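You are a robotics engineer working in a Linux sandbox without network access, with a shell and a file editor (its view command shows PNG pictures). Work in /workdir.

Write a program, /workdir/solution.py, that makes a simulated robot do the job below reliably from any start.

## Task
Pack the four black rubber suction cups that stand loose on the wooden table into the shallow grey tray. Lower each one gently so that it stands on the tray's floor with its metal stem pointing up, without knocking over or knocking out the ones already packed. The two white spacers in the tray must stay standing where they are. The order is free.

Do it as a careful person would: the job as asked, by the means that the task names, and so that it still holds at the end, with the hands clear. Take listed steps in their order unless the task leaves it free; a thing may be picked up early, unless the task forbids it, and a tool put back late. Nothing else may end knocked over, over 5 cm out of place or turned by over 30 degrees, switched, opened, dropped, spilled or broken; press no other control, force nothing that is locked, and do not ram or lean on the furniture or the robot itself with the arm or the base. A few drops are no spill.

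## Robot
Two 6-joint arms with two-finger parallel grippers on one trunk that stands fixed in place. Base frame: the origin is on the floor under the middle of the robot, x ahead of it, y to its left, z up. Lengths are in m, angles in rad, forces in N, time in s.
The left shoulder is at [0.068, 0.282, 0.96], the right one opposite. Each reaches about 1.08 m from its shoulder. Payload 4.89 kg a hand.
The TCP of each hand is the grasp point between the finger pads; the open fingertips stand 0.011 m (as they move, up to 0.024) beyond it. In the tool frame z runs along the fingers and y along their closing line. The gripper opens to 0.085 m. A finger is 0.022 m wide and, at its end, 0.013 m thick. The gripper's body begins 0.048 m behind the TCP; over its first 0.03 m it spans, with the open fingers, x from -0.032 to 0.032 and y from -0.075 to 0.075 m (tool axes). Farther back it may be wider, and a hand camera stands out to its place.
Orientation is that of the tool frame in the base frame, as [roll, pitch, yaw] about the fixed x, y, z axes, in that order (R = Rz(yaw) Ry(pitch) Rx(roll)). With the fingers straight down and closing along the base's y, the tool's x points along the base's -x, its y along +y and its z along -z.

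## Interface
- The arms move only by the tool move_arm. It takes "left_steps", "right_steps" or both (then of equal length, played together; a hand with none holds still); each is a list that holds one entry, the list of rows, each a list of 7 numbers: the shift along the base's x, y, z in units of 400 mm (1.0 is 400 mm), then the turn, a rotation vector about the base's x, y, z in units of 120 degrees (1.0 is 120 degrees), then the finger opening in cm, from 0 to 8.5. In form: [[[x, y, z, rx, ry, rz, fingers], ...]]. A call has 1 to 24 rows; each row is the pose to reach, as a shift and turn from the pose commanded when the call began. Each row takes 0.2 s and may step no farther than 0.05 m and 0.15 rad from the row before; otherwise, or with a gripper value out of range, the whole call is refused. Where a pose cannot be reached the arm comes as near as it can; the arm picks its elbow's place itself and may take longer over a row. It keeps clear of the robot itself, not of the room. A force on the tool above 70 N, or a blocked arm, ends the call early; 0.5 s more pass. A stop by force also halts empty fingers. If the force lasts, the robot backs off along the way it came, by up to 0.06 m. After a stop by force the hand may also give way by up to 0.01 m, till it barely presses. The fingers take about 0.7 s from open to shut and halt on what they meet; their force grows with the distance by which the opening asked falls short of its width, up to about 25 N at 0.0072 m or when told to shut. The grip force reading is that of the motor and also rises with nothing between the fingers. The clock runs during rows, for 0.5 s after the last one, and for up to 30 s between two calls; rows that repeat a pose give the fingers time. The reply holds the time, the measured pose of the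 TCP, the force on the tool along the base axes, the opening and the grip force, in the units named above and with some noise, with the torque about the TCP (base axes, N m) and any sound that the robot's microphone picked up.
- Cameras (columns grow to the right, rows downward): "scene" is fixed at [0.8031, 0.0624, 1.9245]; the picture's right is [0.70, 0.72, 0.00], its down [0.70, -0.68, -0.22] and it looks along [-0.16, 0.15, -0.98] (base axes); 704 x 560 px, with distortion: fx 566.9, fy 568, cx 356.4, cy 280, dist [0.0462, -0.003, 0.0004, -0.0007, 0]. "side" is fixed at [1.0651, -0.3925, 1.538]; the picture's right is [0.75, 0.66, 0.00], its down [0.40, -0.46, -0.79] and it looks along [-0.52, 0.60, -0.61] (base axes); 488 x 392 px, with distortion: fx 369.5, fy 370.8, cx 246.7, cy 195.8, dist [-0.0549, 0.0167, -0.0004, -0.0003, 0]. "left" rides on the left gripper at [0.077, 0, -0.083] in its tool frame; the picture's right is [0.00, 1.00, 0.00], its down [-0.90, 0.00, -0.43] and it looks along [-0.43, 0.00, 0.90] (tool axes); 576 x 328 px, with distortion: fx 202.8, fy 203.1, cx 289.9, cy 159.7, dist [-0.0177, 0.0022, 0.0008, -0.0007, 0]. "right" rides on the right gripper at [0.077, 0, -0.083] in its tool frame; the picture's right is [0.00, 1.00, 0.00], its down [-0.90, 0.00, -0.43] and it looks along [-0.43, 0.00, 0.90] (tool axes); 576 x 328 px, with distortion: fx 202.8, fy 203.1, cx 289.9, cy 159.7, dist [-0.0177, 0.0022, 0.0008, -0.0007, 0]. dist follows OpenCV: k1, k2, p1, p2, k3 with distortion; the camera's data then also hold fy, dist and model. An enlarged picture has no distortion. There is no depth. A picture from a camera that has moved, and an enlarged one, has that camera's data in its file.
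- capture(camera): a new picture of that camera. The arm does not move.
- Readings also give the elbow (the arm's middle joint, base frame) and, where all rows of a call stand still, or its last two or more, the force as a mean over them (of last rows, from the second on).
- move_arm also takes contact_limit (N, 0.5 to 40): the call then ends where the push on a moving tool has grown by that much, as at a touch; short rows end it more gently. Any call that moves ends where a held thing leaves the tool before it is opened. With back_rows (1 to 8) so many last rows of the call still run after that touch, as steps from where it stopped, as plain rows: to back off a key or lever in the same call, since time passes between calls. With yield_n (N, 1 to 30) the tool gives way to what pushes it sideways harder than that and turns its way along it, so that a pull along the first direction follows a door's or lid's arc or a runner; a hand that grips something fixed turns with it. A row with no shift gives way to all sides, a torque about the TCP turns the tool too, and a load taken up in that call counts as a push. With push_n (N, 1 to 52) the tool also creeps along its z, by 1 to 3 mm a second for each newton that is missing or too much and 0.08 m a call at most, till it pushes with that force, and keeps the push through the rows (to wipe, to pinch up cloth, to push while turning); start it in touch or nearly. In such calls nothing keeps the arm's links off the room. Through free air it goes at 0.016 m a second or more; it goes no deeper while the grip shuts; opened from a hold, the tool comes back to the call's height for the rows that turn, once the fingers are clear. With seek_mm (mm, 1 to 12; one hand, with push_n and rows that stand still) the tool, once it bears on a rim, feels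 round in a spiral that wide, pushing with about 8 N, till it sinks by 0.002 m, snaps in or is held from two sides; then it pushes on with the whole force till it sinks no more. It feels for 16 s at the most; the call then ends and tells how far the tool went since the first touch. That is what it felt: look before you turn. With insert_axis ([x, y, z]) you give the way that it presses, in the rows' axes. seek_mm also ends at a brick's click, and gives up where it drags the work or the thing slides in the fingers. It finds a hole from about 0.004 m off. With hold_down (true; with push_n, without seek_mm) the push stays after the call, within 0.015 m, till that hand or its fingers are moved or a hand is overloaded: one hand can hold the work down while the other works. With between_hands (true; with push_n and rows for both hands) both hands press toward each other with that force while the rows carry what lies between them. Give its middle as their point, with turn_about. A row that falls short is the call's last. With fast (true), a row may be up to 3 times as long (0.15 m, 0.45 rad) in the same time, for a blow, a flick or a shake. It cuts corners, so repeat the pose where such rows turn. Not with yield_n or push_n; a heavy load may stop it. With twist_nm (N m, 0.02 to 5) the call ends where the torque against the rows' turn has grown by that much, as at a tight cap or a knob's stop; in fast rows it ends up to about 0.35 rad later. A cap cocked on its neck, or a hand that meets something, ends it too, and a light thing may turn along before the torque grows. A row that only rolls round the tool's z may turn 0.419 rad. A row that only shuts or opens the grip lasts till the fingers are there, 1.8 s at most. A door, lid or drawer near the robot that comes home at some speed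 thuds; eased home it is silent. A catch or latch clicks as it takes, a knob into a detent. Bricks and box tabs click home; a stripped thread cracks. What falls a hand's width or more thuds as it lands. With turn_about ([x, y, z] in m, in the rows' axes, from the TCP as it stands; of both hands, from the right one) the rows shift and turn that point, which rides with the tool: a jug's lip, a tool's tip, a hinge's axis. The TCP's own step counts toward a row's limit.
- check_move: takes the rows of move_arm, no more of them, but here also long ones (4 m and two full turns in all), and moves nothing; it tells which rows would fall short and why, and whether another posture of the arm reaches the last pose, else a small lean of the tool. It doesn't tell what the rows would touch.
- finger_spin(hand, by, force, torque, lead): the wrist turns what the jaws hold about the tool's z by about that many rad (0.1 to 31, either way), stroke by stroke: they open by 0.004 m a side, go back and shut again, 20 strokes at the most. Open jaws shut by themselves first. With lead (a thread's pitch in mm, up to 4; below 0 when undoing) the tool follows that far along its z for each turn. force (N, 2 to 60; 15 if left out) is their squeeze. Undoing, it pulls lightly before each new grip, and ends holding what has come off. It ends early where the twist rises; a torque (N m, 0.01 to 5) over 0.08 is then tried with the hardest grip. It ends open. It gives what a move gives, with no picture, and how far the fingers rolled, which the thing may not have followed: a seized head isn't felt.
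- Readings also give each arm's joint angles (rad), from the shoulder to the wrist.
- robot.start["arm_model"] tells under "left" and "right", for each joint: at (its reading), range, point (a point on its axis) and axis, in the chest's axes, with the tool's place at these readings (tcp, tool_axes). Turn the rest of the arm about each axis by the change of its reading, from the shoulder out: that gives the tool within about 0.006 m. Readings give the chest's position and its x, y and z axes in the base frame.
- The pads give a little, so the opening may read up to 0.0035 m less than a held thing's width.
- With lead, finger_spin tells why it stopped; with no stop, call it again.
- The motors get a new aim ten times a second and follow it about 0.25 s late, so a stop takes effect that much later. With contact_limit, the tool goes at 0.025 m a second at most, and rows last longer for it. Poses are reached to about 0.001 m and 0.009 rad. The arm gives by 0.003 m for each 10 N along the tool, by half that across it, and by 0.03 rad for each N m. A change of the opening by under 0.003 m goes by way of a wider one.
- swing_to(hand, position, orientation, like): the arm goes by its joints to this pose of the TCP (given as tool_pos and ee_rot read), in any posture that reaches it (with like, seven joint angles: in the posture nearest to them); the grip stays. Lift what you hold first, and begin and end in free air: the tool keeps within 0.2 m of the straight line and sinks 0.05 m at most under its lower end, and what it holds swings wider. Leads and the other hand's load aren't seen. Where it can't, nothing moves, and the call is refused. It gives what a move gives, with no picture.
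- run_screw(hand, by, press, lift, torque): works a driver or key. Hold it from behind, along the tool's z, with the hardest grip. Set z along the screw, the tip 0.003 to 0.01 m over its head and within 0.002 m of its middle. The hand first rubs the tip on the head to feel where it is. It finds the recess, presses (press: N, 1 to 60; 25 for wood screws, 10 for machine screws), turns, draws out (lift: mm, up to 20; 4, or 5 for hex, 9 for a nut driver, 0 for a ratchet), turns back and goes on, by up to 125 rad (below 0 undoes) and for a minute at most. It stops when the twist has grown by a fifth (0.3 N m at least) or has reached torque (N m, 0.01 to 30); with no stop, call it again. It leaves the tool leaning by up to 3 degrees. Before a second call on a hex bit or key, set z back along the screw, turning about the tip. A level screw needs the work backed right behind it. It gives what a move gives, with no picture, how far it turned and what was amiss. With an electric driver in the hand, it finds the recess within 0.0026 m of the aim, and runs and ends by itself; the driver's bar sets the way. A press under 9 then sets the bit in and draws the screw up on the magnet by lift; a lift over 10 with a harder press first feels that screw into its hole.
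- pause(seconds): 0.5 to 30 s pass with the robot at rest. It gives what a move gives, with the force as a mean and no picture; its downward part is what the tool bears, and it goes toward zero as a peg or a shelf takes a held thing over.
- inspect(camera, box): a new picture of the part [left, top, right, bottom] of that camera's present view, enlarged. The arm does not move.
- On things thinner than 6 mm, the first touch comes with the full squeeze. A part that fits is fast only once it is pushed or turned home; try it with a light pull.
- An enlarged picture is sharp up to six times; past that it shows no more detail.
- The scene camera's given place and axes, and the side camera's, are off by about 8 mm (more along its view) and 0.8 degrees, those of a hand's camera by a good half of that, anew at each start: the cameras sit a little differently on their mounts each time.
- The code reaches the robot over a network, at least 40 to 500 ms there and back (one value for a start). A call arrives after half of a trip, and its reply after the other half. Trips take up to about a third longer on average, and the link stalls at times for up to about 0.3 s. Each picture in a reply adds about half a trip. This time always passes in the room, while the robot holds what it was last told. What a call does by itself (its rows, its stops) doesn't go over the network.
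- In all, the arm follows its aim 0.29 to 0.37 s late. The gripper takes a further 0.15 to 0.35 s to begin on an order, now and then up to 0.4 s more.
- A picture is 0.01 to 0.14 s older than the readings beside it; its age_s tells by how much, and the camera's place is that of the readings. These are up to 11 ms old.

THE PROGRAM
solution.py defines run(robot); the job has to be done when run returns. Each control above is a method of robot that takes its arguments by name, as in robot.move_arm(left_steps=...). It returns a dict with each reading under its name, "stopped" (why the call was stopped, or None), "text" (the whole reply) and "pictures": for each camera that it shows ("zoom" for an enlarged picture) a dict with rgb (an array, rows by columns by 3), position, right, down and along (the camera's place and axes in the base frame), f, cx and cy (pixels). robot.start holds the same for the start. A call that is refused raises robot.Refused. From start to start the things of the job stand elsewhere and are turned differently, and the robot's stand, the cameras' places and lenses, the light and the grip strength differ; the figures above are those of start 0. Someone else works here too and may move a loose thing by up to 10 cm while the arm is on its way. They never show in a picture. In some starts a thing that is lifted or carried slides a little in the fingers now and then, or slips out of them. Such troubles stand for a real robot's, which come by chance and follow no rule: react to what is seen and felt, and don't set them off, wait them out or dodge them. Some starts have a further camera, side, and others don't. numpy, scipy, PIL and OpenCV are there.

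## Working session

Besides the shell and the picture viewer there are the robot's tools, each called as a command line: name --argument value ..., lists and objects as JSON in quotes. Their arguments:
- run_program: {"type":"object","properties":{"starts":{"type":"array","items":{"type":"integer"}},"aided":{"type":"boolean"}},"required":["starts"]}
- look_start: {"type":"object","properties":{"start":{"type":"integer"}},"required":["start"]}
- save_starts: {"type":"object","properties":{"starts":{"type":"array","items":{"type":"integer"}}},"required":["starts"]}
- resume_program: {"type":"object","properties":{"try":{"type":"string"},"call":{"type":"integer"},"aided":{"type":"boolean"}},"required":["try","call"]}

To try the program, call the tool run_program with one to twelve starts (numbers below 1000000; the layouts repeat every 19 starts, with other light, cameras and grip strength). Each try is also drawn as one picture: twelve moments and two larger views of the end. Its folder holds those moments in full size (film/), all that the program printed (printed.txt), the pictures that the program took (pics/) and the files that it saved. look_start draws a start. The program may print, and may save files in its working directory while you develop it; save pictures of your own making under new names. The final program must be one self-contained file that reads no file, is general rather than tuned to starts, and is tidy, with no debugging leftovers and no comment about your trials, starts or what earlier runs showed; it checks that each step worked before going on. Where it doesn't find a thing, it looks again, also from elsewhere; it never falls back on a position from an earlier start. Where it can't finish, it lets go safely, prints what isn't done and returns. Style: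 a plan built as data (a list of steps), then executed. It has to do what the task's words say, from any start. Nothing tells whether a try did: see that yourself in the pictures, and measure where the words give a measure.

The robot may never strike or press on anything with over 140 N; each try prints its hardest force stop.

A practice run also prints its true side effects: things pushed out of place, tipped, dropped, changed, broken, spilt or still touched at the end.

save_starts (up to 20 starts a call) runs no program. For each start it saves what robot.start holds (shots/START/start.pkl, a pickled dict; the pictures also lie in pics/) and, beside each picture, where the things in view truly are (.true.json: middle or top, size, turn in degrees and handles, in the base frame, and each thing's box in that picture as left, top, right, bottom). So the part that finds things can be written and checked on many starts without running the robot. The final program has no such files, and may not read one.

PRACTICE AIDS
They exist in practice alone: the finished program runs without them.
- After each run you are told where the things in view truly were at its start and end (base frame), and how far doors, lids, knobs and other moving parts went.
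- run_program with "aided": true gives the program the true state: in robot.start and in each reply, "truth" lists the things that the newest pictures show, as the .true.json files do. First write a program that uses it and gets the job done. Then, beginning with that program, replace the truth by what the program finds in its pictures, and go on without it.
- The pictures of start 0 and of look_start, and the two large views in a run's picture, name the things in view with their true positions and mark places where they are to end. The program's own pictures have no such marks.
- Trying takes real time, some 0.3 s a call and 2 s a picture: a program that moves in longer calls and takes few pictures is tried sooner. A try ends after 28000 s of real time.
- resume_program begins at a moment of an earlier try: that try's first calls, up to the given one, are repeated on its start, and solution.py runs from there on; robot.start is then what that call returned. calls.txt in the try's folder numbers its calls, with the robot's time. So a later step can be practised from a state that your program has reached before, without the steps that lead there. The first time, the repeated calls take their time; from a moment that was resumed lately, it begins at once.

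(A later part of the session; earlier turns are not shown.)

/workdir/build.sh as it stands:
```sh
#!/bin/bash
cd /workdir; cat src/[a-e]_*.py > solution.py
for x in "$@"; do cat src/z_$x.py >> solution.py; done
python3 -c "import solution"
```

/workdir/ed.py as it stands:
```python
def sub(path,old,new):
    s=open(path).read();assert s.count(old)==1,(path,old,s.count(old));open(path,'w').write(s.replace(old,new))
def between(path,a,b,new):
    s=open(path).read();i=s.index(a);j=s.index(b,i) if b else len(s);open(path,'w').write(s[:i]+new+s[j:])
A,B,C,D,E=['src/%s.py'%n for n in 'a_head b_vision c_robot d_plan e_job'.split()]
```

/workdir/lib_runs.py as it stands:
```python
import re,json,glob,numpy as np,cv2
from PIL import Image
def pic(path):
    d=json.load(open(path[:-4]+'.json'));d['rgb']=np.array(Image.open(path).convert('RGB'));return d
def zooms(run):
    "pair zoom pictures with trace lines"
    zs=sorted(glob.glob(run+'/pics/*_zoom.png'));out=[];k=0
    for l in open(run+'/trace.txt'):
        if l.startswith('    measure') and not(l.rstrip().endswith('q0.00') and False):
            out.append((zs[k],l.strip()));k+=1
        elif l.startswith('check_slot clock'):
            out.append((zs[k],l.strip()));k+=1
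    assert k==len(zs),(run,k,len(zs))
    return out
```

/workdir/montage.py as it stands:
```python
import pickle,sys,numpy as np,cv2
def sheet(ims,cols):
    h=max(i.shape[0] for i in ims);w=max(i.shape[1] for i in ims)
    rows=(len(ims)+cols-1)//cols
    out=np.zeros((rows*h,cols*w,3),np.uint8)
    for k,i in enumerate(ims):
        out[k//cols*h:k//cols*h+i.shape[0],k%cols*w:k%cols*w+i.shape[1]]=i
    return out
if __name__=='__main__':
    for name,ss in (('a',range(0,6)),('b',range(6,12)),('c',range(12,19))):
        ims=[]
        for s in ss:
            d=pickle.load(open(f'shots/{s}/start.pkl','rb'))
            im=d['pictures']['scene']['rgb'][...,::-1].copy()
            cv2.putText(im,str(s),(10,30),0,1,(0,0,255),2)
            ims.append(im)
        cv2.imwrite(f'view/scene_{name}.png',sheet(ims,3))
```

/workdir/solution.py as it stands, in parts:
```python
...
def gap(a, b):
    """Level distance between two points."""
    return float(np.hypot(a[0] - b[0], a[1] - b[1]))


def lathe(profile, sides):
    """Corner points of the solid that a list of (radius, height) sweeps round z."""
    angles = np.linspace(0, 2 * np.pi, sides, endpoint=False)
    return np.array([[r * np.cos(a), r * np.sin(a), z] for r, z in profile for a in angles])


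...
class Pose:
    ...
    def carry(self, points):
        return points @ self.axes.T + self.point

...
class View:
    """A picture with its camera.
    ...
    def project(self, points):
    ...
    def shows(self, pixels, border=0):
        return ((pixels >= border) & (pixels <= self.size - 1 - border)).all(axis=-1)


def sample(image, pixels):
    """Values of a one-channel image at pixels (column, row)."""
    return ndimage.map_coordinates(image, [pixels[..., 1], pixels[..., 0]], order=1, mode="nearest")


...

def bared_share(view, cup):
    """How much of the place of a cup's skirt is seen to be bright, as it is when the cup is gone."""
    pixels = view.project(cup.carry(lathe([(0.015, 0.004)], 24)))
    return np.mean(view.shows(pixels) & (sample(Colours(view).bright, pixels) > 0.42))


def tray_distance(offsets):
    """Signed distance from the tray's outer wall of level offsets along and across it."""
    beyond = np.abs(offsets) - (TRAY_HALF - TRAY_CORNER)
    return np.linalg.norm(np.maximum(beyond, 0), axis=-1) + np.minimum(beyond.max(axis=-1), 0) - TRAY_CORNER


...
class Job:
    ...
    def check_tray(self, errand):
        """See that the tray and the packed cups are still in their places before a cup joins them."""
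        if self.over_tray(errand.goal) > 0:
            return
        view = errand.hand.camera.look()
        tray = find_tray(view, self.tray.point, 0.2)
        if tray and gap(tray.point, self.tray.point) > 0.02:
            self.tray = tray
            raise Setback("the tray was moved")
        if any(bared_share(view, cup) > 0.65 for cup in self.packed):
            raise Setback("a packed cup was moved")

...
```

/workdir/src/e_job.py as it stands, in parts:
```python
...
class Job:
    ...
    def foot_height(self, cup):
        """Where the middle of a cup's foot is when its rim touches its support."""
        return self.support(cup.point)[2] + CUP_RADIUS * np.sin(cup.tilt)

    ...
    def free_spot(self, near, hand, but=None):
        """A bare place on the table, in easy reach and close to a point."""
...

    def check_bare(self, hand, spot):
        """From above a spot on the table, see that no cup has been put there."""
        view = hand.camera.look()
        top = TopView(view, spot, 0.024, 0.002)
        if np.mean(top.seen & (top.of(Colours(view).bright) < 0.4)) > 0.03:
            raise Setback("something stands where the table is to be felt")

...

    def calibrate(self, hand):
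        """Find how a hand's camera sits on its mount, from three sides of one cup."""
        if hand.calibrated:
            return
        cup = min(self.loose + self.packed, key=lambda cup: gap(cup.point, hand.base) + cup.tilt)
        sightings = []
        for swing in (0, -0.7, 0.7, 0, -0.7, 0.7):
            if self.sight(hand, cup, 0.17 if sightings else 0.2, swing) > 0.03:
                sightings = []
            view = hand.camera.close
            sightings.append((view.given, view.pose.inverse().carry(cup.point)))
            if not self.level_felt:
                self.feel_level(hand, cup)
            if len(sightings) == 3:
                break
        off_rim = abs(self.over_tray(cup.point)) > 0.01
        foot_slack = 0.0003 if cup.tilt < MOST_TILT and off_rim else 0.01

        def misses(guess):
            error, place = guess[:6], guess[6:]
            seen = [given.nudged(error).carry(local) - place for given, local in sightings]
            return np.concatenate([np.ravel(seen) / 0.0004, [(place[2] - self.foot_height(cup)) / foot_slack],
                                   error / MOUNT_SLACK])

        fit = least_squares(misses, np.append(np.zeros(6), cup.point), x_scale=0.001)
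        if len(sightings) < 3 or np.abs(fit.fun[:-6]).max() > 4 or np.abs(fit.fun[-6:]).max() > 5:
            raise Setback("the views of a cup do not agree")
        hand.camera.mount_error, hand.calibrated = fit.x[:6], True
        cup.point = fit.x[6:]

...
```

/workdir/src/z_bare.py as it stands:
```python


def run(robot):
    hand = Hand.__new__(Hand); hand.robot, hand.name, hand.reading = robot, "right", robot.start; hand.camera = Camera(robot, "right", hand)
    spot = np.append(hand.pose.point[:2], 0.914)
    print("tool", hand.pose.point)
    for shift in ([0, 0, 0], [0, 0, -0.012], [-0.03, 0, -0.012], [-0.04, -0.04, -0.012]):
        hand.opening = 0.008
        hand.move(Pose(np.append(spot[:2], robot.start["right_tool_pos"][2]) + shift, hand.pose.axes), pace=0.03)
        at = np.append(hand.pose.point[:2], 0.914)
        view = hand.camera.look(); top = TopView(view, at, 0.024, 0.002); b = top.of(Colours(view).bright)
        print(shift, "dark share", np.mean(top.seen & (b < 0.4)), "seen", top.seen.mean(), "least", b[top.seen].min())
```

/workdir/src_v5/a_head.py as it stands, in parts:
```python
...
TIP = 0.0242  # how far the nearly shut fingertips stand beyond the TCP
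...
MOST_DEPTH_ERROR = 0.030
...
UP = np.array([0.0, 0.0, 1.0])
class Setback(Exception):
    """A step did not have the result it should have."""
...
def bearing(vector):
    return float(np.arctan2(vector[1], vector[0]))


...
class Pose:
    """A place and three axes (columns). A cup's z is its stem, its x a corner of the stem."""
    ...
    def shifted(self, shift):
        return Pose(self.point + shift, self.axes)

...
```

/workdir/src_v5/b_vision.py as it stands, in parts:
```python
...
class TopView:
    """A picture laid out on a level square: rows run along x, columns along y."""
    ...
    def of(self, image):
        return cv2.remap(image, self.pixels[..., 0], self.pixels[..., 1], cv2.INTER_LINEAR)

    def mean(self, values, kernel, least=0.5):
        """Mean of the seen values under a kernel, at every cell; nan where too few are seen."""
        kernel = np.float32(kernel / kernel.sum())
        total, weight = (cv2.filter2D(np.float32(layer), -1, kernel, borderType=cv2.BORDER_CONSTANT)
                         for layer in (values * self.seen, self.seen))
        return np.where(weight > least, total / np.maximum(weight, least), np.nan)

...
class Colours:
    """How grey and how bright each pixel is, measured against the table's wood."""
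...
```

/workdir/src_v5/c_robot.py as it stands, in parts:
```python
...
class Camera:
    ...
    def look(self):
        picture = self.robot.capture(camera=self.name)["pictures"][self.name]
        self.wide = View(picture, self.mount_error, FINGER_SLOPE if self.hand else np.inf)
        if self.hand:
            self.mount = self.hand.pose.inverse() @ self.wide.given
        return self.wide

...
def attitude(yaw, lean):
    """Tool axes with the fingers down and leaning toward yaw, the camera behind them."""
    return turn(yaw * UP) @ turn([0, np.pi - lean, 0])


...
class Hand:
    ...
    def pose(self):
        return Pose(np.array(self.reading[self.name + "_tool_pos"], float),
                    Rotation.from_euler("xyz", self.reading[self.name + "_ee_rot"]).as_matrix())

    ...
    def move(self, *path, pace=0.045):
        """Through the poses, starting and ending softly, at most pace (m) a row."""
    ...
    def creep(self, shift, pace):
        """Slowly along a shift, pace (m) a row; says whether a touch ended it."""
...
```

resume_program --try "032_start2087" --call 13

```text
start 2087: the program ran to its end; ended at 35 s after 8 calls; force stops 0; side effects: none; picture: runs/035_start2087/film.png
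truly, at the start (base frame, m): spare suction cup middle [0.779, 0.175, 0.934], turned -168.0 degrees; seal tray top [0.75, -0.243, 0.924], turned -90.0 degrees; spare suction cup middle [0.743, 0.112, 0.934], turned 104.0 degrees; spare suction cup middle [0.623, -0.6, 0.934], turned 20.0 degrees; spare suction cup middle [0.808, -0.511, 0.934], turned 136.0 degrees; white nylon spacer middle [0.775, -0.158, 0.936], turned -90.0 degrees; white nylon spacer middle [0.725, -0.328, 0.936], turned -90.0 degrees; brass thumb nut middle [0.73, -0.563, 0.928], turned -90.0 degrees; grey seal tray middle [0.75, -0.243, 0.927], turned -90.0 degrees
truly, at the end (base frame, m): spare suction cup middle [0.779, 0.175, 0.934], turned -168.0 degrees; seal tray top [0.75, -0.243, 0.924], turned -90.0 degrees; spare suction cup middle [0.743, 0.112, 0.934], turned 104.0 degrees; spare suction cup middle [0.663, -0.677, 0.934], turned 27.0 degrees; spare suction cup middle [0.808, -0.511, 0.934], turned 136.0 degrees; white nylon spacer middle [0.775, -0.158, 0.936], turned -90.0 degrees; white nylon spacer middle [0.725, -0.328, 0.936], turned -90.0 degrees; brass thumb nut middle [0.73, -0.563, 0.928], turned -90.0 degrees
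tool [ 0.6371 -0.6889  1.025 ]
[0, 0, 0] dark share 0.2256 seen 1.0 least 0.1303655
[0, 0, -0.012] dark share 0.2352 seen 0.9888 least 0.1364539
[-0.03, 0, -0.012] dark share 0.0016 seen 0.9904 least 0.3745461
[-0.04, -0.04, -0.012] dark share 0.0016 seen 0.9856 least 0.35292912
```

```bash
cd /workdir; python3 - <<'EOF'
import glob,cv2,numpy as np,json
from montage import sheet
from lib_runs import pic
import solution as S
ims=[]
for p in sorted(glob.glob('runs/035_start2087/pics/*_right.png'))[-4:]:
    v=S.View(pic(p),np.zeros(6),S.FINGER_SLOPE);im=cv2.imread(p)
    cv2.line(im,(0,int(v.free_rows)),(575,int(v.free_rows)),(0,0,255),1)
    ims.append(cv2.resize(im[90:250,190:390],None,fx=1.55,fy=1.55,interpolation=cv2.INTER_CUBIC))
cv2.imwrite('view/bare.png',sheet(ims,4))
EOF
```

```text
(no output)
```

View /workdir/view/bare.png

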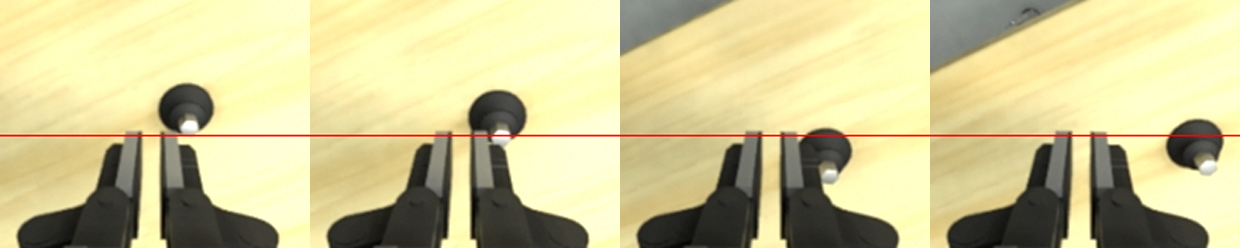

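```bash
cd /workdir; python3 - <<'EOF'
from ed import *
between(E,'    def check_bare(','    def calibrate(','''    def check_bare(self, hand, tool, spot):
        """From well above a pose of the tool, see that no cup has been put on a spot."""
        hand.move(tool.shifted(0.09 * UP), pace=0.03)
        view = hand.camera.look()
        top = TopView(view, spot, 0.026, 0.002)
        if np.mean(top.seen & (top.of(Colours(view).bright) < 0.4)) > 0.03:
            raise Setback("something stands where the table is to be felt")

    def feel_level(self, hand, cup):
        """Touch the bare table beside a cup with shut fingers to learn its height."""
        spot = self.free_spot(cup.point, hand) + (cup.point[2] - self.foot_height(cup)) * UP
        over = Pose(spot + (TIP + MOST_DEPTH_ERROR) * UP, attitude(bearing(spot - hand.base), 0))
        hand.opening = 0.008
        self.check_bare(hand, over, spot)
        hand.move(over, pace=0.03)
        touched = hand.creep(-2 * MOST_DEPTH_ERROR * UP, 0.0008)
        level = hand.pose.point[2] - TIP
        self.check_bare(hand, over, spot)
        if not touched or level > spot[2] + MOST_DEPTH_ERROR - 0.003:
            raise Setback("the table was not felt where it was seen")
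        self.tray.point[2] = self.chart.middle[2] = self.level = level
        self.level_felt = True

''')
sub('src/z_bare.py','for shift in ([0, 0, 0], [0, 0, -0.012], [-0.03, 0, -0.012], [-0.04, -0.04, -0.012]):','for shift in ([0, 0, 0.033], [-0.006, 0, 0.033], [0, 0.04, 0.033], [0.05, 0.03, 0.033], [-0.04, -0.04, 0.033]):')
s=open('src/z_bare.py').read().replace('0.024, 0.002','0.026, 0.002').replace('"least", b[top.seen].min())','"least", b[top.seen].min(), "rows to spare", view.free_rows - top.pixels[..., 1].max())');open('src/z_bare.py','w').write(s)
EOF
./build.sh bare
```

```text
(no output)
```

resume_program --try "032_start2087" --call 13

```text
start 2087: the program ran to its end; ended at 38 s after 10 calls; force stops 0; side effects: none; picture: runs/036_start2087/film.png
truly, at the start (base frame, m): spare suction cup middle [0.779, 0.175, 0.934], turned -168.0 degrees; seal tray top [0.75, -0.243, 0.924], turned -90.0 degrees; spare suction cup middle [0.743, 0.112, 0.934], turned 104.0 degrees; spare suction cup middle [0.623, -0.6, 0.934], turned 20.0 degrees; spare suction cup middle [0.808, -0.511, 0.934], turned 136.0 degrees; white nylon spacer middle [0.775, -0.158, 0.936], turned -90.0 degrees; white nylon spacer middle [0.725, -0.328, 0.936], turned -90.0 degrees; brass thumb nut middle [0.73, -0.563, 0.928], turned -90.0 degrees; grey seal tray middle [0.75, -0.243, 0.927], turned -90.0 degrees
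truly, at the end (base frame, m): spare suction cup middle [0.779, 0.175, 0.934], turned -168.0 degrees; seal tray top [0.75, -0.243, 0.924], turned -90.0 degrees; spare suction cup middle [0.743, 0.112, 0.934], turned 104.0 degrees; spare suction cup middle [0.663, -0.677, 0.934], turned 27.0 degrees; spare suction cup middle [0.808, -0.511, 0.934], turned 136.0 degrees; white nylon spacer middle [0.775, -0.158, 0.936], turned -90.0 degrees; white nylon spacer middle [0.725, -0.328, 0.936], turned -90.0 degrees; brass thumb nut middle [0.73, -0.563, 0.928], turned -90.0 degrees
tool [ 0.6371 -0.6889  1.025 ]
[0, 0, 0.033] dark share 0.21810699588477367 seen 1.0 least 0.1255847 rows to spare 14.217220214843735
[-0.006, 0, 0.033] dark share 0.15363511659807957 seen 1.0 least 0.12524845 rows to spare 14.658885864257797
[0, 0.04, 0.033] dark share 0.11522633744855967 seen 1.0 least 0.21881872 rows to spare 15.135387329101547
[0.05, 0.03, 0.033] dark share 0.07818930041152264 seen 1.0 least 0.18807322 rows to spare 13.842525390624985
[-0.04, -0.04, 0.033] dark share 0.0 seen 1.0 least 0.92261076 rows to spare 14.015331176757797
```

```bash
cd /workdir; python3 - <<'EOF'
from ed import *
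between(B,'def bared_share(','def tray_distance(','''def bright_share(view, points):
    """The share of points that are seen to be bright, as they are where no cup is."""
    pixels = view.project(points)
    return np.mean(view.shows(pixels) & (sample(Colours(view).bright, pixels) > 0.42))


''')
sub(E,'''        if any(bared_share(view, cup) > 0.65 for cup in self.packed):''','''        skirt = lathe([(0.015, 0.004)], 24)
        if any(bright_share(view, cup.carry(skirt)) > 0.65 for cup in self.packed):''')
sub(E,'''        view = hand.camera.look()
        top = TopView(view, spot, 0.026, 0.002)
        if np.mean(top.seen & (top.of(Colours(view).bright) < 0.4)) > 0.03:
''','''        if bright_share(hand.camera.look(), spot + lathe([(0.012, 0), (0.026, 0)], 24)) < 0.95:
''')
EOF
./build.sh; grep -n "bared_share" solution.py; awk 'length>120' solution.py | wc -l; python3 - <<'EOF'
import glob,numpy as np
from lib_runs import pic
import solution as S
cup=np.array([.663,-.677,0])
for p,sh in zip(sorted(glob.glob('runs/036_start2087/pics/*_right.png'))[-5:],([0, 0], [-0.006, 0], [0, 0.04], [0.05, 0.03], [-0.04, -0.04])):
    v=S.View(pic(p),np.zeros(6),S.FINGER_SLOPE);spot=np.array([.6371+sh[0],-.6889+sh[1],.914]);pts=spot+S.lathe([(0.012, 0), (0.026, 0)], 24)
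    print('cup at %.0f mm'%(1000*S.gap(cup,spot)),'bright share %.2f'%S.bright_share(v,pts),'rows to spare %.0f'%(v.free_rows-v.project(pts)[:,1].max()))
EOF
diff final_v5.py solution.py; cp -r src src_v6; cp solution.py final_v6.py
```

```text
0
cup at 29 mm bright share 0.79 rows to spare 22
cup at 34 mm bright share 0.90 rows to spare 20
cup at 38 mm bright share 0.92 rows to spare 21
cup at 30 mm bright share 0.90 rows to spare 21
cup at 84 mm bright share 1.00 rows to spare 19
424,426c424,426
< def bared_share(view, cup):
<     """How much of the place of a cup's skirt is seen to be bright, as it is when the cup is gone."""
<     pixels = view.project(cup.carry(lathe([(0.015, 0.004)], 24)))
---
> def bright_share(view, points):
>     """The share of points that are seen to be bright, as they are where no cup is."""
>     pixels = view.project(points)
989a990,995
>     def check_bare(self, hand, tool, spot):
>         """From well above a pose of the tool, see that no cup has been put on a spot."""
>         hand.move(tool.shifted(0.09 * UP), pace=0.03)
>         if bright_share(hand.camera.look(), spot + lathe([(0.012, 0), (0.026, 0)], 24)) < 0.95:
>             raise Setback("something stands where the table is to be felt")
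> 
992,994c998,999
<         expected = cup.point[2] - self.foot_height(cup) + self.level
<         spot = self.free_spot(cup.point, hand)
<         over = Pose(np.append(spot[:2], expected + TIP + MOST_DEPTH_ERROR), attitude(bearing(spot - hand.base), 0))
---
>         spot = self.free_spot(cup.point, hand) + (cup.point[2] - self.foot_height(cup)) * UP
>         over = Pose(spot + (TIP + MOST_DEPTH_ERROR) * UP, attitude(bearing(spot - hand.base), 0))
996c1001,1002
<         hand.move(over.shifted(0.035 * UP), over, pace=0.03)
---
>         self.check_bare(hand, over, spot)
>         hand.move(over, pace=0.03)
999,1000c1005,1006
<         hand.rise(level + 0.09)
<         if not touched or level > expected + MOST_DEPTH_ERROR - 0.003:
---
>         self.check_bare(hand, over, spot)
>         if not touched or level > spot[2] + MOST_DEPTH_ERROR - 0.003:
1164c1170,1171
<         if any(bared_share(view, cup) > 0.65 for cup in self.packed):
---
>         skirt = lathe([(0.015, 0.004)], 24)
>         if any(bright_share(view, cup.carry(skirt)) > 0.65 for cup in self.packed):
```

run_program --starts '[866695,564003,143632,796250,897261,630141,543513,83179,302608,31764,282342,870554]'

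```text
start 866695: the program ran to its end; ended at 333 s after 155 calls; force stops 0; side effects: none; picture: runs/037_start866695/film.png
truly, at the start (base frame, m): spare suction cup middle [0.894, 0.409, 0.934], turned 151.0 degrees; seal tray top [0.75, 0.2, 0.924], turned -90.0 degrees; spare suction cup middle [0.658, 0.216, 0.934], turned 168.0 degrees; spare suction cup middle [0.871, -0.038, 0.934], turned -159.0 degrees; spare suction cup middle [0.762, -0.025, 0.934], turned 28.0 degrees; white nylon spacer middle [0.775, 0.285, 0.936], turned -90.0 degrees; white nylon spacer middle [0.725, 0.115, 0.936], turned -90.0 degrees; brass thumb nut middle [0.73, -0.12, 0.928], turned -90.0 degrees
truly, at the end (base frame, m): spare suction cup middle [0.77, 0.217, 0.938], turned 134.0 degrees; seal tray top [0.75, 0.199, 0.924], turned -90.0 degrees; spare suction cup middle [0.732, 0.256, 0.938], turned -164.0 degrees; spare suction cup middle [0.769, 0.139, 0.938], turned -157.0 degrees; spare suction cup middle [0.732, 0.178, 0.938], turned 70.0 degrees; white nylon spacer middle [0.775, 0.285, 0.936], turned -90.0 degrees; white nylon spacer middle [0.725, 0.115, 0.936], turned -90.0 degrees
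truly, parts that move: roller wheel turns from 0 (shut) to 360 (open) degrees: 0 at the start, 0 to 0 on the way, 0 at the end
carry_cup: the cup slipped out of the fingers
carry_cup: stopped in row 14 (left hand): the held thing left the tool; the commanded pose is now the measured one
All four cups stand in the tray.

start 564003: the program ran to its end; ended at 303 s after 160 calls; force stops 0; side effects: none; picture: runs/037_start564003/film.png
truly, at the start (base frame, m): spare suction cup middle [0.869, 0.433, 0.934], turned 25.0 degrees; seal tray top [0.75, 0.124, 0.924], turned -90.0 degrees; spare suction cup middle [0.701, 0.517, 0.934], turned -21.0 degrees; spare suction cup middle [0.79, -0.048, 0.934], turned 80.0 degrees; spare suction cup middle [0.664, -0.279, 0.934], turned 175.0 degrees; white nylon spacer middle [0.775, 0.209, 0.936], turned -90.0 degrees; white nylon spacer middle [0.725, 0.039, 0.936], turned -90.0 degrees; brass thumb nut middle [0.73, -0.196, 0.928], turned -90.0 degrees; roller wheel middle [0.88, 0.6, 0.936], turned to 0.0 degrees (shut 0.0, open 360.0); grey seal tray middle [0.75, 0.124, 0.927], turned -90.0 degrees
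truly, at the end (base frame, m): spare suction cup middle [0.769, 0.143, 0.938], turned 9.0 degrees; seal tray top [0.751, 0.125, 0.924], turned -90.0 degrees; spare suction cup middle [0.734, 0.181, 0.938], turned -50.0 degrees; spare suction cup middle [0.733, 0.101, 0.938], turned 64.0 degrees; spare suction cup middle [0.771, 0.062, 0.938], turned -161.0 degrees; white nylon spacer middle [0.776, 0.21, 0.936], turned -90.0 degrees; white nylon spacer middle [0.726, 0.04, 0.936], turned -90.0 degrees
truly, parts that move: roller wheel turns from 0 (shut) to 360 (open) degrees: 0 at the start, 0 to 0 on the way, 0 at the end
carry_cup: stopped in row 11 (left hand): the held thing left the tool; the commanded pose is now the measured one
carry_cup: stopped in row 12 (left hand): the held thing left the tool; the commanded pose is now the measured one
All four cups stand in the tray.

start 143632: the program ran to its end; ended at 210 s after 118 calls; force stops 0; side effects: none; picture: runs/037_start143632/film.png
truly, at the start (base frame, m): spare suction cup middle [0.608, 0.334, 0.934], turned -66.0 degrees; seal tray top [0.75, 0.234, 0.924], turned -90.0 degrees; spare suction cup middle [0.859, 0.292, 0.934], turned 128.0 degrees; spare suction cup middle [0.825, -0.055, 0.934], turned 133.0 degrees; spare suction cup middle [0.855, 0.123, 0.934], turned 13.0 degrees; white nylon spacer middle [0.775, 0.319, 0.936], turned -90.0 degrees; white nylon spacer middle [0.725, 0.149, 0.936], turned -90.0 degrees; brass thumb nut middle [0.73, -0.086, 0.928], turned -90.0 degrees; grey seal tray middle [0.75, 0.234, 0.927], turned -90.0 degrees
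truly, at the end (base frame, m): spare suction cup middle [0.732, 0.293, 0.938], turned -42.0 degrees; seal tray top [0.75, 0.235, 0.924], turned -90.0 degrees; spare suction cup middle [0.768, 0.255, 0.938], turned 137.0 degrees; spare suction cup middle [0.769, 0.175, 0.938], turned 131.0 degrees; spare suction cup middle [0.733, 0.215, 0.938], turned 12.0 degrees; white nylon spacer middle [0.775, 0.319, 0.936], turned -90.0 degrees; white nylon spacer middle [0.725, 0.15, 0.936], turned -90.0 degrees
truly, parts that move: roller wheel turns from 0 (shut) to 360 (open) degrees: 0 at the start, 0 to 0 on the way, 0 at the end
All four cups stand in the tray.

start 796250: the program ran to its end; ended at 312 s after 155 calls; force stops 0; side effects: none; picture: runs/037_start796250/film.png
truly, at the start (base frame, m): spare suction cup middle [0.909, 0.24, 0.934], turned -89.0 degrees; seal tray top [0.8, -0.097, 0.924], turned -90.0 degrees; spare suction cup middle [0.842, 0.248, 0.934], turned 142.0 degrees; spare suction cup middle [0.719, -0.541, 0.934], turned 157.0 degrees; spare suction cup middle [0.816, -0.477, 0.934], turned 0.0 degrees; white nylon spacer middle [0.825, -0.012, 0.936], turned -90.0 degrees; white nylon spacer middle [0.775, -0.182, 0.936], turned -90.0 degrees; brass thumb nut middle [0.78, -0.417, 0.928], turned -90.0 degrees
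truly, at the end (base frame, m): spare suction cup middle [0.819, -0.082, 0.938], turned -125.0 degrees; seal tray top [0.8, -0.097, 0.924], turned -90.0 degrees; spare suction cup middle [0.784, -0.042, 0.938], turned 102.0 degrees; spare suction cup middle [0.784, -0.122, 0.938], turned 172.0 degrees; spare suction cup middle [0.82, -0.161, 0.938], turned 49.0 degrees; white nylon spacer middle [0.825, -0.012, 0.936], turned -90.0 degrees; white nylon spacer middle [0.775, -0.182, 0.936], turned -90.0 degrees
truly, parts that move: roller wheel turns from 0 (shut) to 360 (open) degrees: 0 at the start, 0 to 0 on the way, 0 at the end
carry_cup: stopped in row 12 (right hand): the held thing left the tool; the commanded pose is now the measured one
All four cups stand in the tray.

start 897261: the program ran to its end; ended at 205 s after 111 calls; force stops 0; side effects: none; picture: runs/037_start897261/film.png
truly, at the start (base frame, m): spare suction cup middle [0.582, 0.158, 0.934], turned -32.0 degrees; seal tray top [0.7, -0.072, 0.924], turned -90.0 degrees; spare suction cup middle [0.821, 0.026, 0.934], turned 10.0 degrees; spare suction cup middle [0.694, -0.478, 0.934], turned 78.0 degrees; spare suction cup middle [0.67, -0.248, 0.934], turned -156.0 degrees; white nylon spacer middle [0.725, 0.013, 0.936], turned -90.0 degrees; white nylon spacer middle [0.675, -0.157, 0.936], turned -90.0 degrees; brass thumb nut middle [0.68, -0.392, 0.928], turned -90.0 degrees; grey seal tray middle [0.7, -0.072, 0.927], turned -90.0 degrees
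truly, at the end (base frame, m): spare suction cup middle [0.682, -0.014, 0.938], turned -59.0 degrees; seal tray top [0.7, -0.072, 0.924], turned -90.0 degrees; spare suction cup middle [0.719, -0.052, 0.938], turned -1.0 degrees; spare suction cup middle [0.717, -0.13, 0.938], turned 114.0 degrees; spare suction cup middle [0.681, -0.092, 0.938], turned -122.0 degrees; white nylon spacer middle [0.725, 0.013, 0.936], turned -90.0 degrees; white nylon spacer middle [0.675, -0.157, 0.936], turned -90.0 degrees; brass thumb nut middle [0.68, -0.392, 0.928], turned -90.0 degrees
truly, parts that move: roller wheel turns from 0 (shut) to 360 (open) degrees: 0 at the start, 0 to 0 on the way, 0 at the end
All four cups stand in the tray.

start 630141: the program ran to its end; ended at 255 s after 113 calls; force stops 0; side effects: none; picture: runs/037_start630141/film.png
truly, at the start (base frame, m): spare suction cup middle [0.643, 0.027, 0.934], turned -86.0 degrees; seal tray top [0.8, -0.124, 0.924], turned -90.0 degrees; spare suction cup middle [0.716, 0.134, 0.934], turned -87.0 degrees; spare suction cup middle [0.62, -0.402, 0.934], turned 162.0 degrees; spare suction cup middle [0.872, -0.553, 0.934], turned -35.0 degrees; white nylon spacer middle [0.825, -0.039, 0.936], turned -90.0 degrees; white nylon spacer middle [0.775, -0.209, 0.936], turned -90.0 degrees; brass thumb nut middle [0.78, -0.444, 0.928], turned -90.0 degrees; grey seal tray middle [0.8, -0.124, 0.927], turned -90.0 degrees
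truly, at the end (base frame, m): spare suction cup middle [0.822, -0.109, 0.938], turned -126.0 degrees; seal tray top [0.801, -0.124, 0.924], turned -90.0 degrees; spare suction cup middle [0.785, -0.069, 0.938], turned -124.0 degrees; spare suction cup middle [0.784, -0.147, 0.938], turned 172.0 degrees; spare suction cup middle [0.82, -0.187, 0.938], turned -13.0 degrees; white nylon spacer middle [0.826, -0.039, 0.936], turned -90.0 degrees; white nylon spacer middle [0.776, -0.209, 0.936], turned -90.0 degrees
All four cups stand in the tray.

start 543513: the program ran to its end; ended at 285 s after 133 calls; force stops 0; side effects: none; picture: runs/037_start543513/film.png
truly, at the start (base frame, m): spare suction cup middle [0.675, 0.549, 0.934], turned 128.0 degrees; seal tray top [0.75, 0.174, 0.924], turned -90.0 degrees; spare suction cup middle [0.821, 0.543, 0.934], turned -125.0 degrees; spare suction cup middle [0.7, -0.096, 0.934], turned 3.0 degrees; spare suction cup middle [0.858, -0.173, 0.934], turned 45.0 degrees; white nylon spacer middle [0.775, 0.259, 0.936], turned -90.0 degrees; white nylon spacer middle [0.725, 0.089, 0.936], turned -90.0 degrees; grey seal tray middle [0.75, 0.174, 0.927], turned -90.0 degrees; roller wheel middle [0.88, 0.55, 0.936], turned to 0.0 degrees (shut 0.0, open 360.0)
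truly, at the end (base frame, m): spare suction cup middle [0.731, 0.232, 0.938], turned 75.0 degrees; seal tray top [0.751, 0.174, 0.924], turned -90.0 degrees; spare suction cup middle [0.77, 0.193, 0.938], turned -167.0 degrees; spare suction cup middle [0.733, 0.154, 0.938], turned 7.0 degrees; spare suction cup middle [0.769, 0.116, 0.938], turned 66.0 degrees; white nylon spacer middle [0.775, 0.259, 0.936], turned -90.0 degrees; white nylon spacer middle [0.726, 0.089, 0.936], turned -90.0 degrees
truly, parts that move: roller wheel turns from 0 (shut) to 360 (open) degrees: 0 at the start, 0 to 0 on the way, 0 at the end
reach_for_cup: the cup is not seen where it was
All four cups stand in the tray.

start 83179: the program ran to its end; ended at 215 s after 113 calls; force stops 0; side effects: none; picture: runs/037_start83179/film.png
truly, at the start (base frame, m): spare suction cup middle [0.779, 0.175, 0.934], turned -168.0 degrees; seal tray top [0.75, -0.243, 0.924], turned -90.0 degrees; spare suction cup middle [0.743, 0.112, 0.934], turned 104.0 degrees; spare suction cup middle [0.623, -0.6, 0.934], turned 20.0 degrees; spare suction cup middle [0.808, -0.511, 0.934], turned 136.0 degrees; white nylon spacer middle [0.775, -0.158, 0.936], turned -90.0 degrees; white nylon spacer middle [0.725, -0.328, 0.936], turned -90.0 degrees; brass thumb nut middle [0.73, -0.563, 0.928], turned -90.0 degrees; grey seal tray middle [0.75, -0.243, 0.927], turned -90.0 degrees
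truly, at the end (base frame, m): spare suction cup middle [0.732, -0.186, 0.938], turned 170.0 degrees; seal tray top [0.75, -0.243, 0.924], turned -90.0 degrees; spare suction cup middle [0.77, -0.224, 0.938], turned 107.0 degrees; spare suction cup middle [0.733, -0.264, 0.938], turned 43.0 degrees; spare suction cup middle [0.768, -0.303, 0.938], turned 159.0 degrees; white nylon spacer middle [0.775, -0.158, 0.936], turned -90.0 degrees; white nylon spacer middle [0.725, -0.328, 0.936], turned -90.0 degrees
truly, parts that move: roller wheel turns from 0 (shut) to 360 (open) degrees: 0 at the start, 0 to 0 on the way, 0 at the end
All four cups stand in the tray.

start 302608: the program ran to its end; ended at 238 s after 125 calls; force stops 0; side effects: none; picture: runs/037_start302608/film.png
truly, at the start (base frame, m): spare suction cup middle [0.762, 0.377, 0.934], turned -140.0 degrees; seal tray top [0.77, 0.0, 0.924], turned -90.0 degrees; spare suction cup middle [0.772, 0.191, 0.934], turned -109.0 degrees; spare suction cup middle [0.669, -0.308, 0.934], turned -45.0 degrees; spare suction cup middle [0.9, -0.012, 0.934], turned 61.0 degrees; white nylon spacer middle [0.795, 0.085, 0.936], turned -90.0 degrees; white nylon spacer middle [0.745, -0.085, 0.936], turned -90.0 degrees; brass thumb nut middle [0.75, -0.32, 0.928], turned -90.0 degrees; roller wheel middle [0.93, 0.55, 0.936], turned to 0.0 degrees (shut 0.0, open 360.0); grey seal tray middle [0.77, 0.0, 0.927], turned -90.0 degrees
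truly, at the end (base frame, m): spare suction cup middle [0.752, 0.055, 0.938], turned -162.0 degrees; seal tray top [0.77, 0.0, 0.924], turned -90.0 degrees; spare suction cup middle [0.789, 0.015, 0.938], turned -120.0 degrees; spare suction cup middle [0.789, -0.061, 0.938], turned -4.0 degrees; spare suction cup middle [0.753, -0.023, 0.938], turned 59.0 degrees; white nylon spacer middle [0.795, 0.085, 0.936], turned -90.0 degrees; white nylon spacer middle [0.745, -0.085, 0.936], turned -90.0 degrees
truly, parts that move: roller wheel turns from 0 (shut) to 360 (open) degrees: 0 at the start, 0 to 0 on the way, 0 at the end
All four cups stand in the tray.

start 31764: the program ran to its end; ended at 218 s after 110 calls; force stops 0; side effects: none; picture: runs/037_start31764/film.png
truly, at the start (base frame, m): spare suction cup middle [0.675, 0.057, 0.934], turned -38.0 degrees; seal tray top [0.7, -0.095, 0.924], turned -90.0 degrees; spare suction cup middle [0.66, 0.188, 0.934], turned 94.0 degrees; spare suction cup middle [0.67, -0.283, 0.934], turned -60.0 degrees; spare suction cup middle [0.54, -0.26, 0.934], turned 68.0 degrees; white nylon spacer middle [0.725, -0.01, 0.936], turned -90.0 degrees; white nylon spacer middle [0.675, -0.18, 0.936], turned -90.0 degrees; brass thumb nut middle [0.68, -0.415, 0.928], turned -90.0 degrees; grey seal tray middle [0.7, -0.095, 0.927], turned -90.0 degrees
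truly, at the end (base frame, m): spare suction cup middle [0.718, -0.077, 0.938], turned -61.0 degrees; seal tray top [0.7, -0.095, 0.924], turned -90.0 degrees; spare suction cup middle [0.681, -0.037, 0.938], turned 62.0 degrees; spare suction cup middle [0.718, -0.155, 0.938], turned -68.0 degrees; spare suction cup middle [0.682, -0.115, 0.938], turned 57.0 degrees; white nylon spacer middle [0.725, -0.01, 0.936], turned -90.0 degrees; white nylon spacer middle [0.675, -0.18, 0.936], turned -90.0 degrees; brass thumb nut middle [0.68, -0.415, 0.928], turned -90.0 degrees
All four cups stand in the tray.

start 282342: the program ran to its end; ended at 212 s after 114 calls; force stops 0; side effects: none; picture: runs/037_start282342/film.png
truly, at the start (base frame, m): spare suction cup middle [0.625, -0.14, 0.934], turned 38.0 degrees; seal tray top [0.8, -0.227, 0.924], turned -90.0 degrees; spare suction cup middle [0.65, 0.074, 0.934], turned -73.0 degrees; spare suction cup middle [0.679, -0.381, 0.934], turned 27.0 degrees; spare suction cup middle [0.775, -0.611, 0.934], turned -121.0 degrees; white nylon spacer middle [0.825, -0.142, 0.936], turned -90.0 degrees; white nylon spacer middle [0.775, -0.312, 0.936], turned -90.0 degrees; brass thumb nut middle [0.78, -0.547, 0.928], turned -90.0 degrees; grey seal tray middle [0.8, -0.227, 0.927], turned -90.0 degrees
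truly, at the end (base frame, m): spare suction cup middle [0.82, -0.21, 0.938], turned 46.0 degrees; seal tray top [0.8, -0.227, 0.924], turned -90.0 degrees; spare suction cup middle [0.784, -0.171, 0.938], turned -71.0 degrees; spare suction cup middle [0.784, -0.25, 0.938], turned 44.0 degrees; spare suction cup middle [0.822, -0.289, 0.938], turned -81.0 degrees; white nylon spacer middle [0.825, -0.142, 0.936], turned -90.0 degrees; white nylon spacer middle [0.775, -0.312, 0.936], turned -90.0 degrees
All four cups stand in the tray.

start 870554: the program ran to its end; ended at 322 s after 140 calls; force stops 0; side effects: none; picture: runs/037_start870554/film.png
truly, at the start (base frame, m): spare suction cup middle [0.683, 0.515, 0.934], turned -116.0 degrees; seal tray top [0.7, 0.112, 0.924], turned -90.0 degrees; spare suction cup middle [0.811, 0.343, 0.934], turned 6.0 degrees; spare suction cup middle [0.584, 0.031, 0.934], turned -159.0 degrees; spare suction cup middle [0.768, -0.158, 0.934], turned -92.0 degrees; white nylon spacer middle [0.725, 0.197, 0.936], turned -90.0 degrees; white nylon spacer middle [0.675, 0.027, 0.936], turned -90.0 degrees; brass thumb nut middle [0.68, -0.208, 0.928], turned -90.0 degrees; roller wheel middle [0.83, 0.55, 0.936], turned to 0.0 degrees (shut 0.0, open 360.0); grey seal tray middle [0.7, 0.112, 0.927], turned -90.0 degrees; seam roller middle [0.838, 0.638, 0.934], turned -90.0 degrees
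truly, at the end (base frame, m): spare suction cup middle [0.682, 0.169, 0.938], turned -172.0 degrees; seal tray top [0.7, 0.112, 0.924], turned -90.0 degrees; spare suction cup middle [0.719, 0.131, 0.938], turned 4.0 degrees; spare suction cup middle [0.682, 0.089, 0.938], turned -178.0 degrees; spare suction cup middle [0.718, 0.052, 0.938], turned -55.0 degrees; white nylon spacer middle [0.725, 0.197, 0.936], turned -90.0 degrees; white nylon spacer middle [0.675, 0.027, 0.936], turned -90.0 degrees
truly, parts that move: roller wheel turns from 0 (shut) to 360 (open) degrees: 0 at the start, 0 to 0 on the way, 0 at the end
reach_for_cup: the cup is not seen where it was
All four cups stand in the tray.
```

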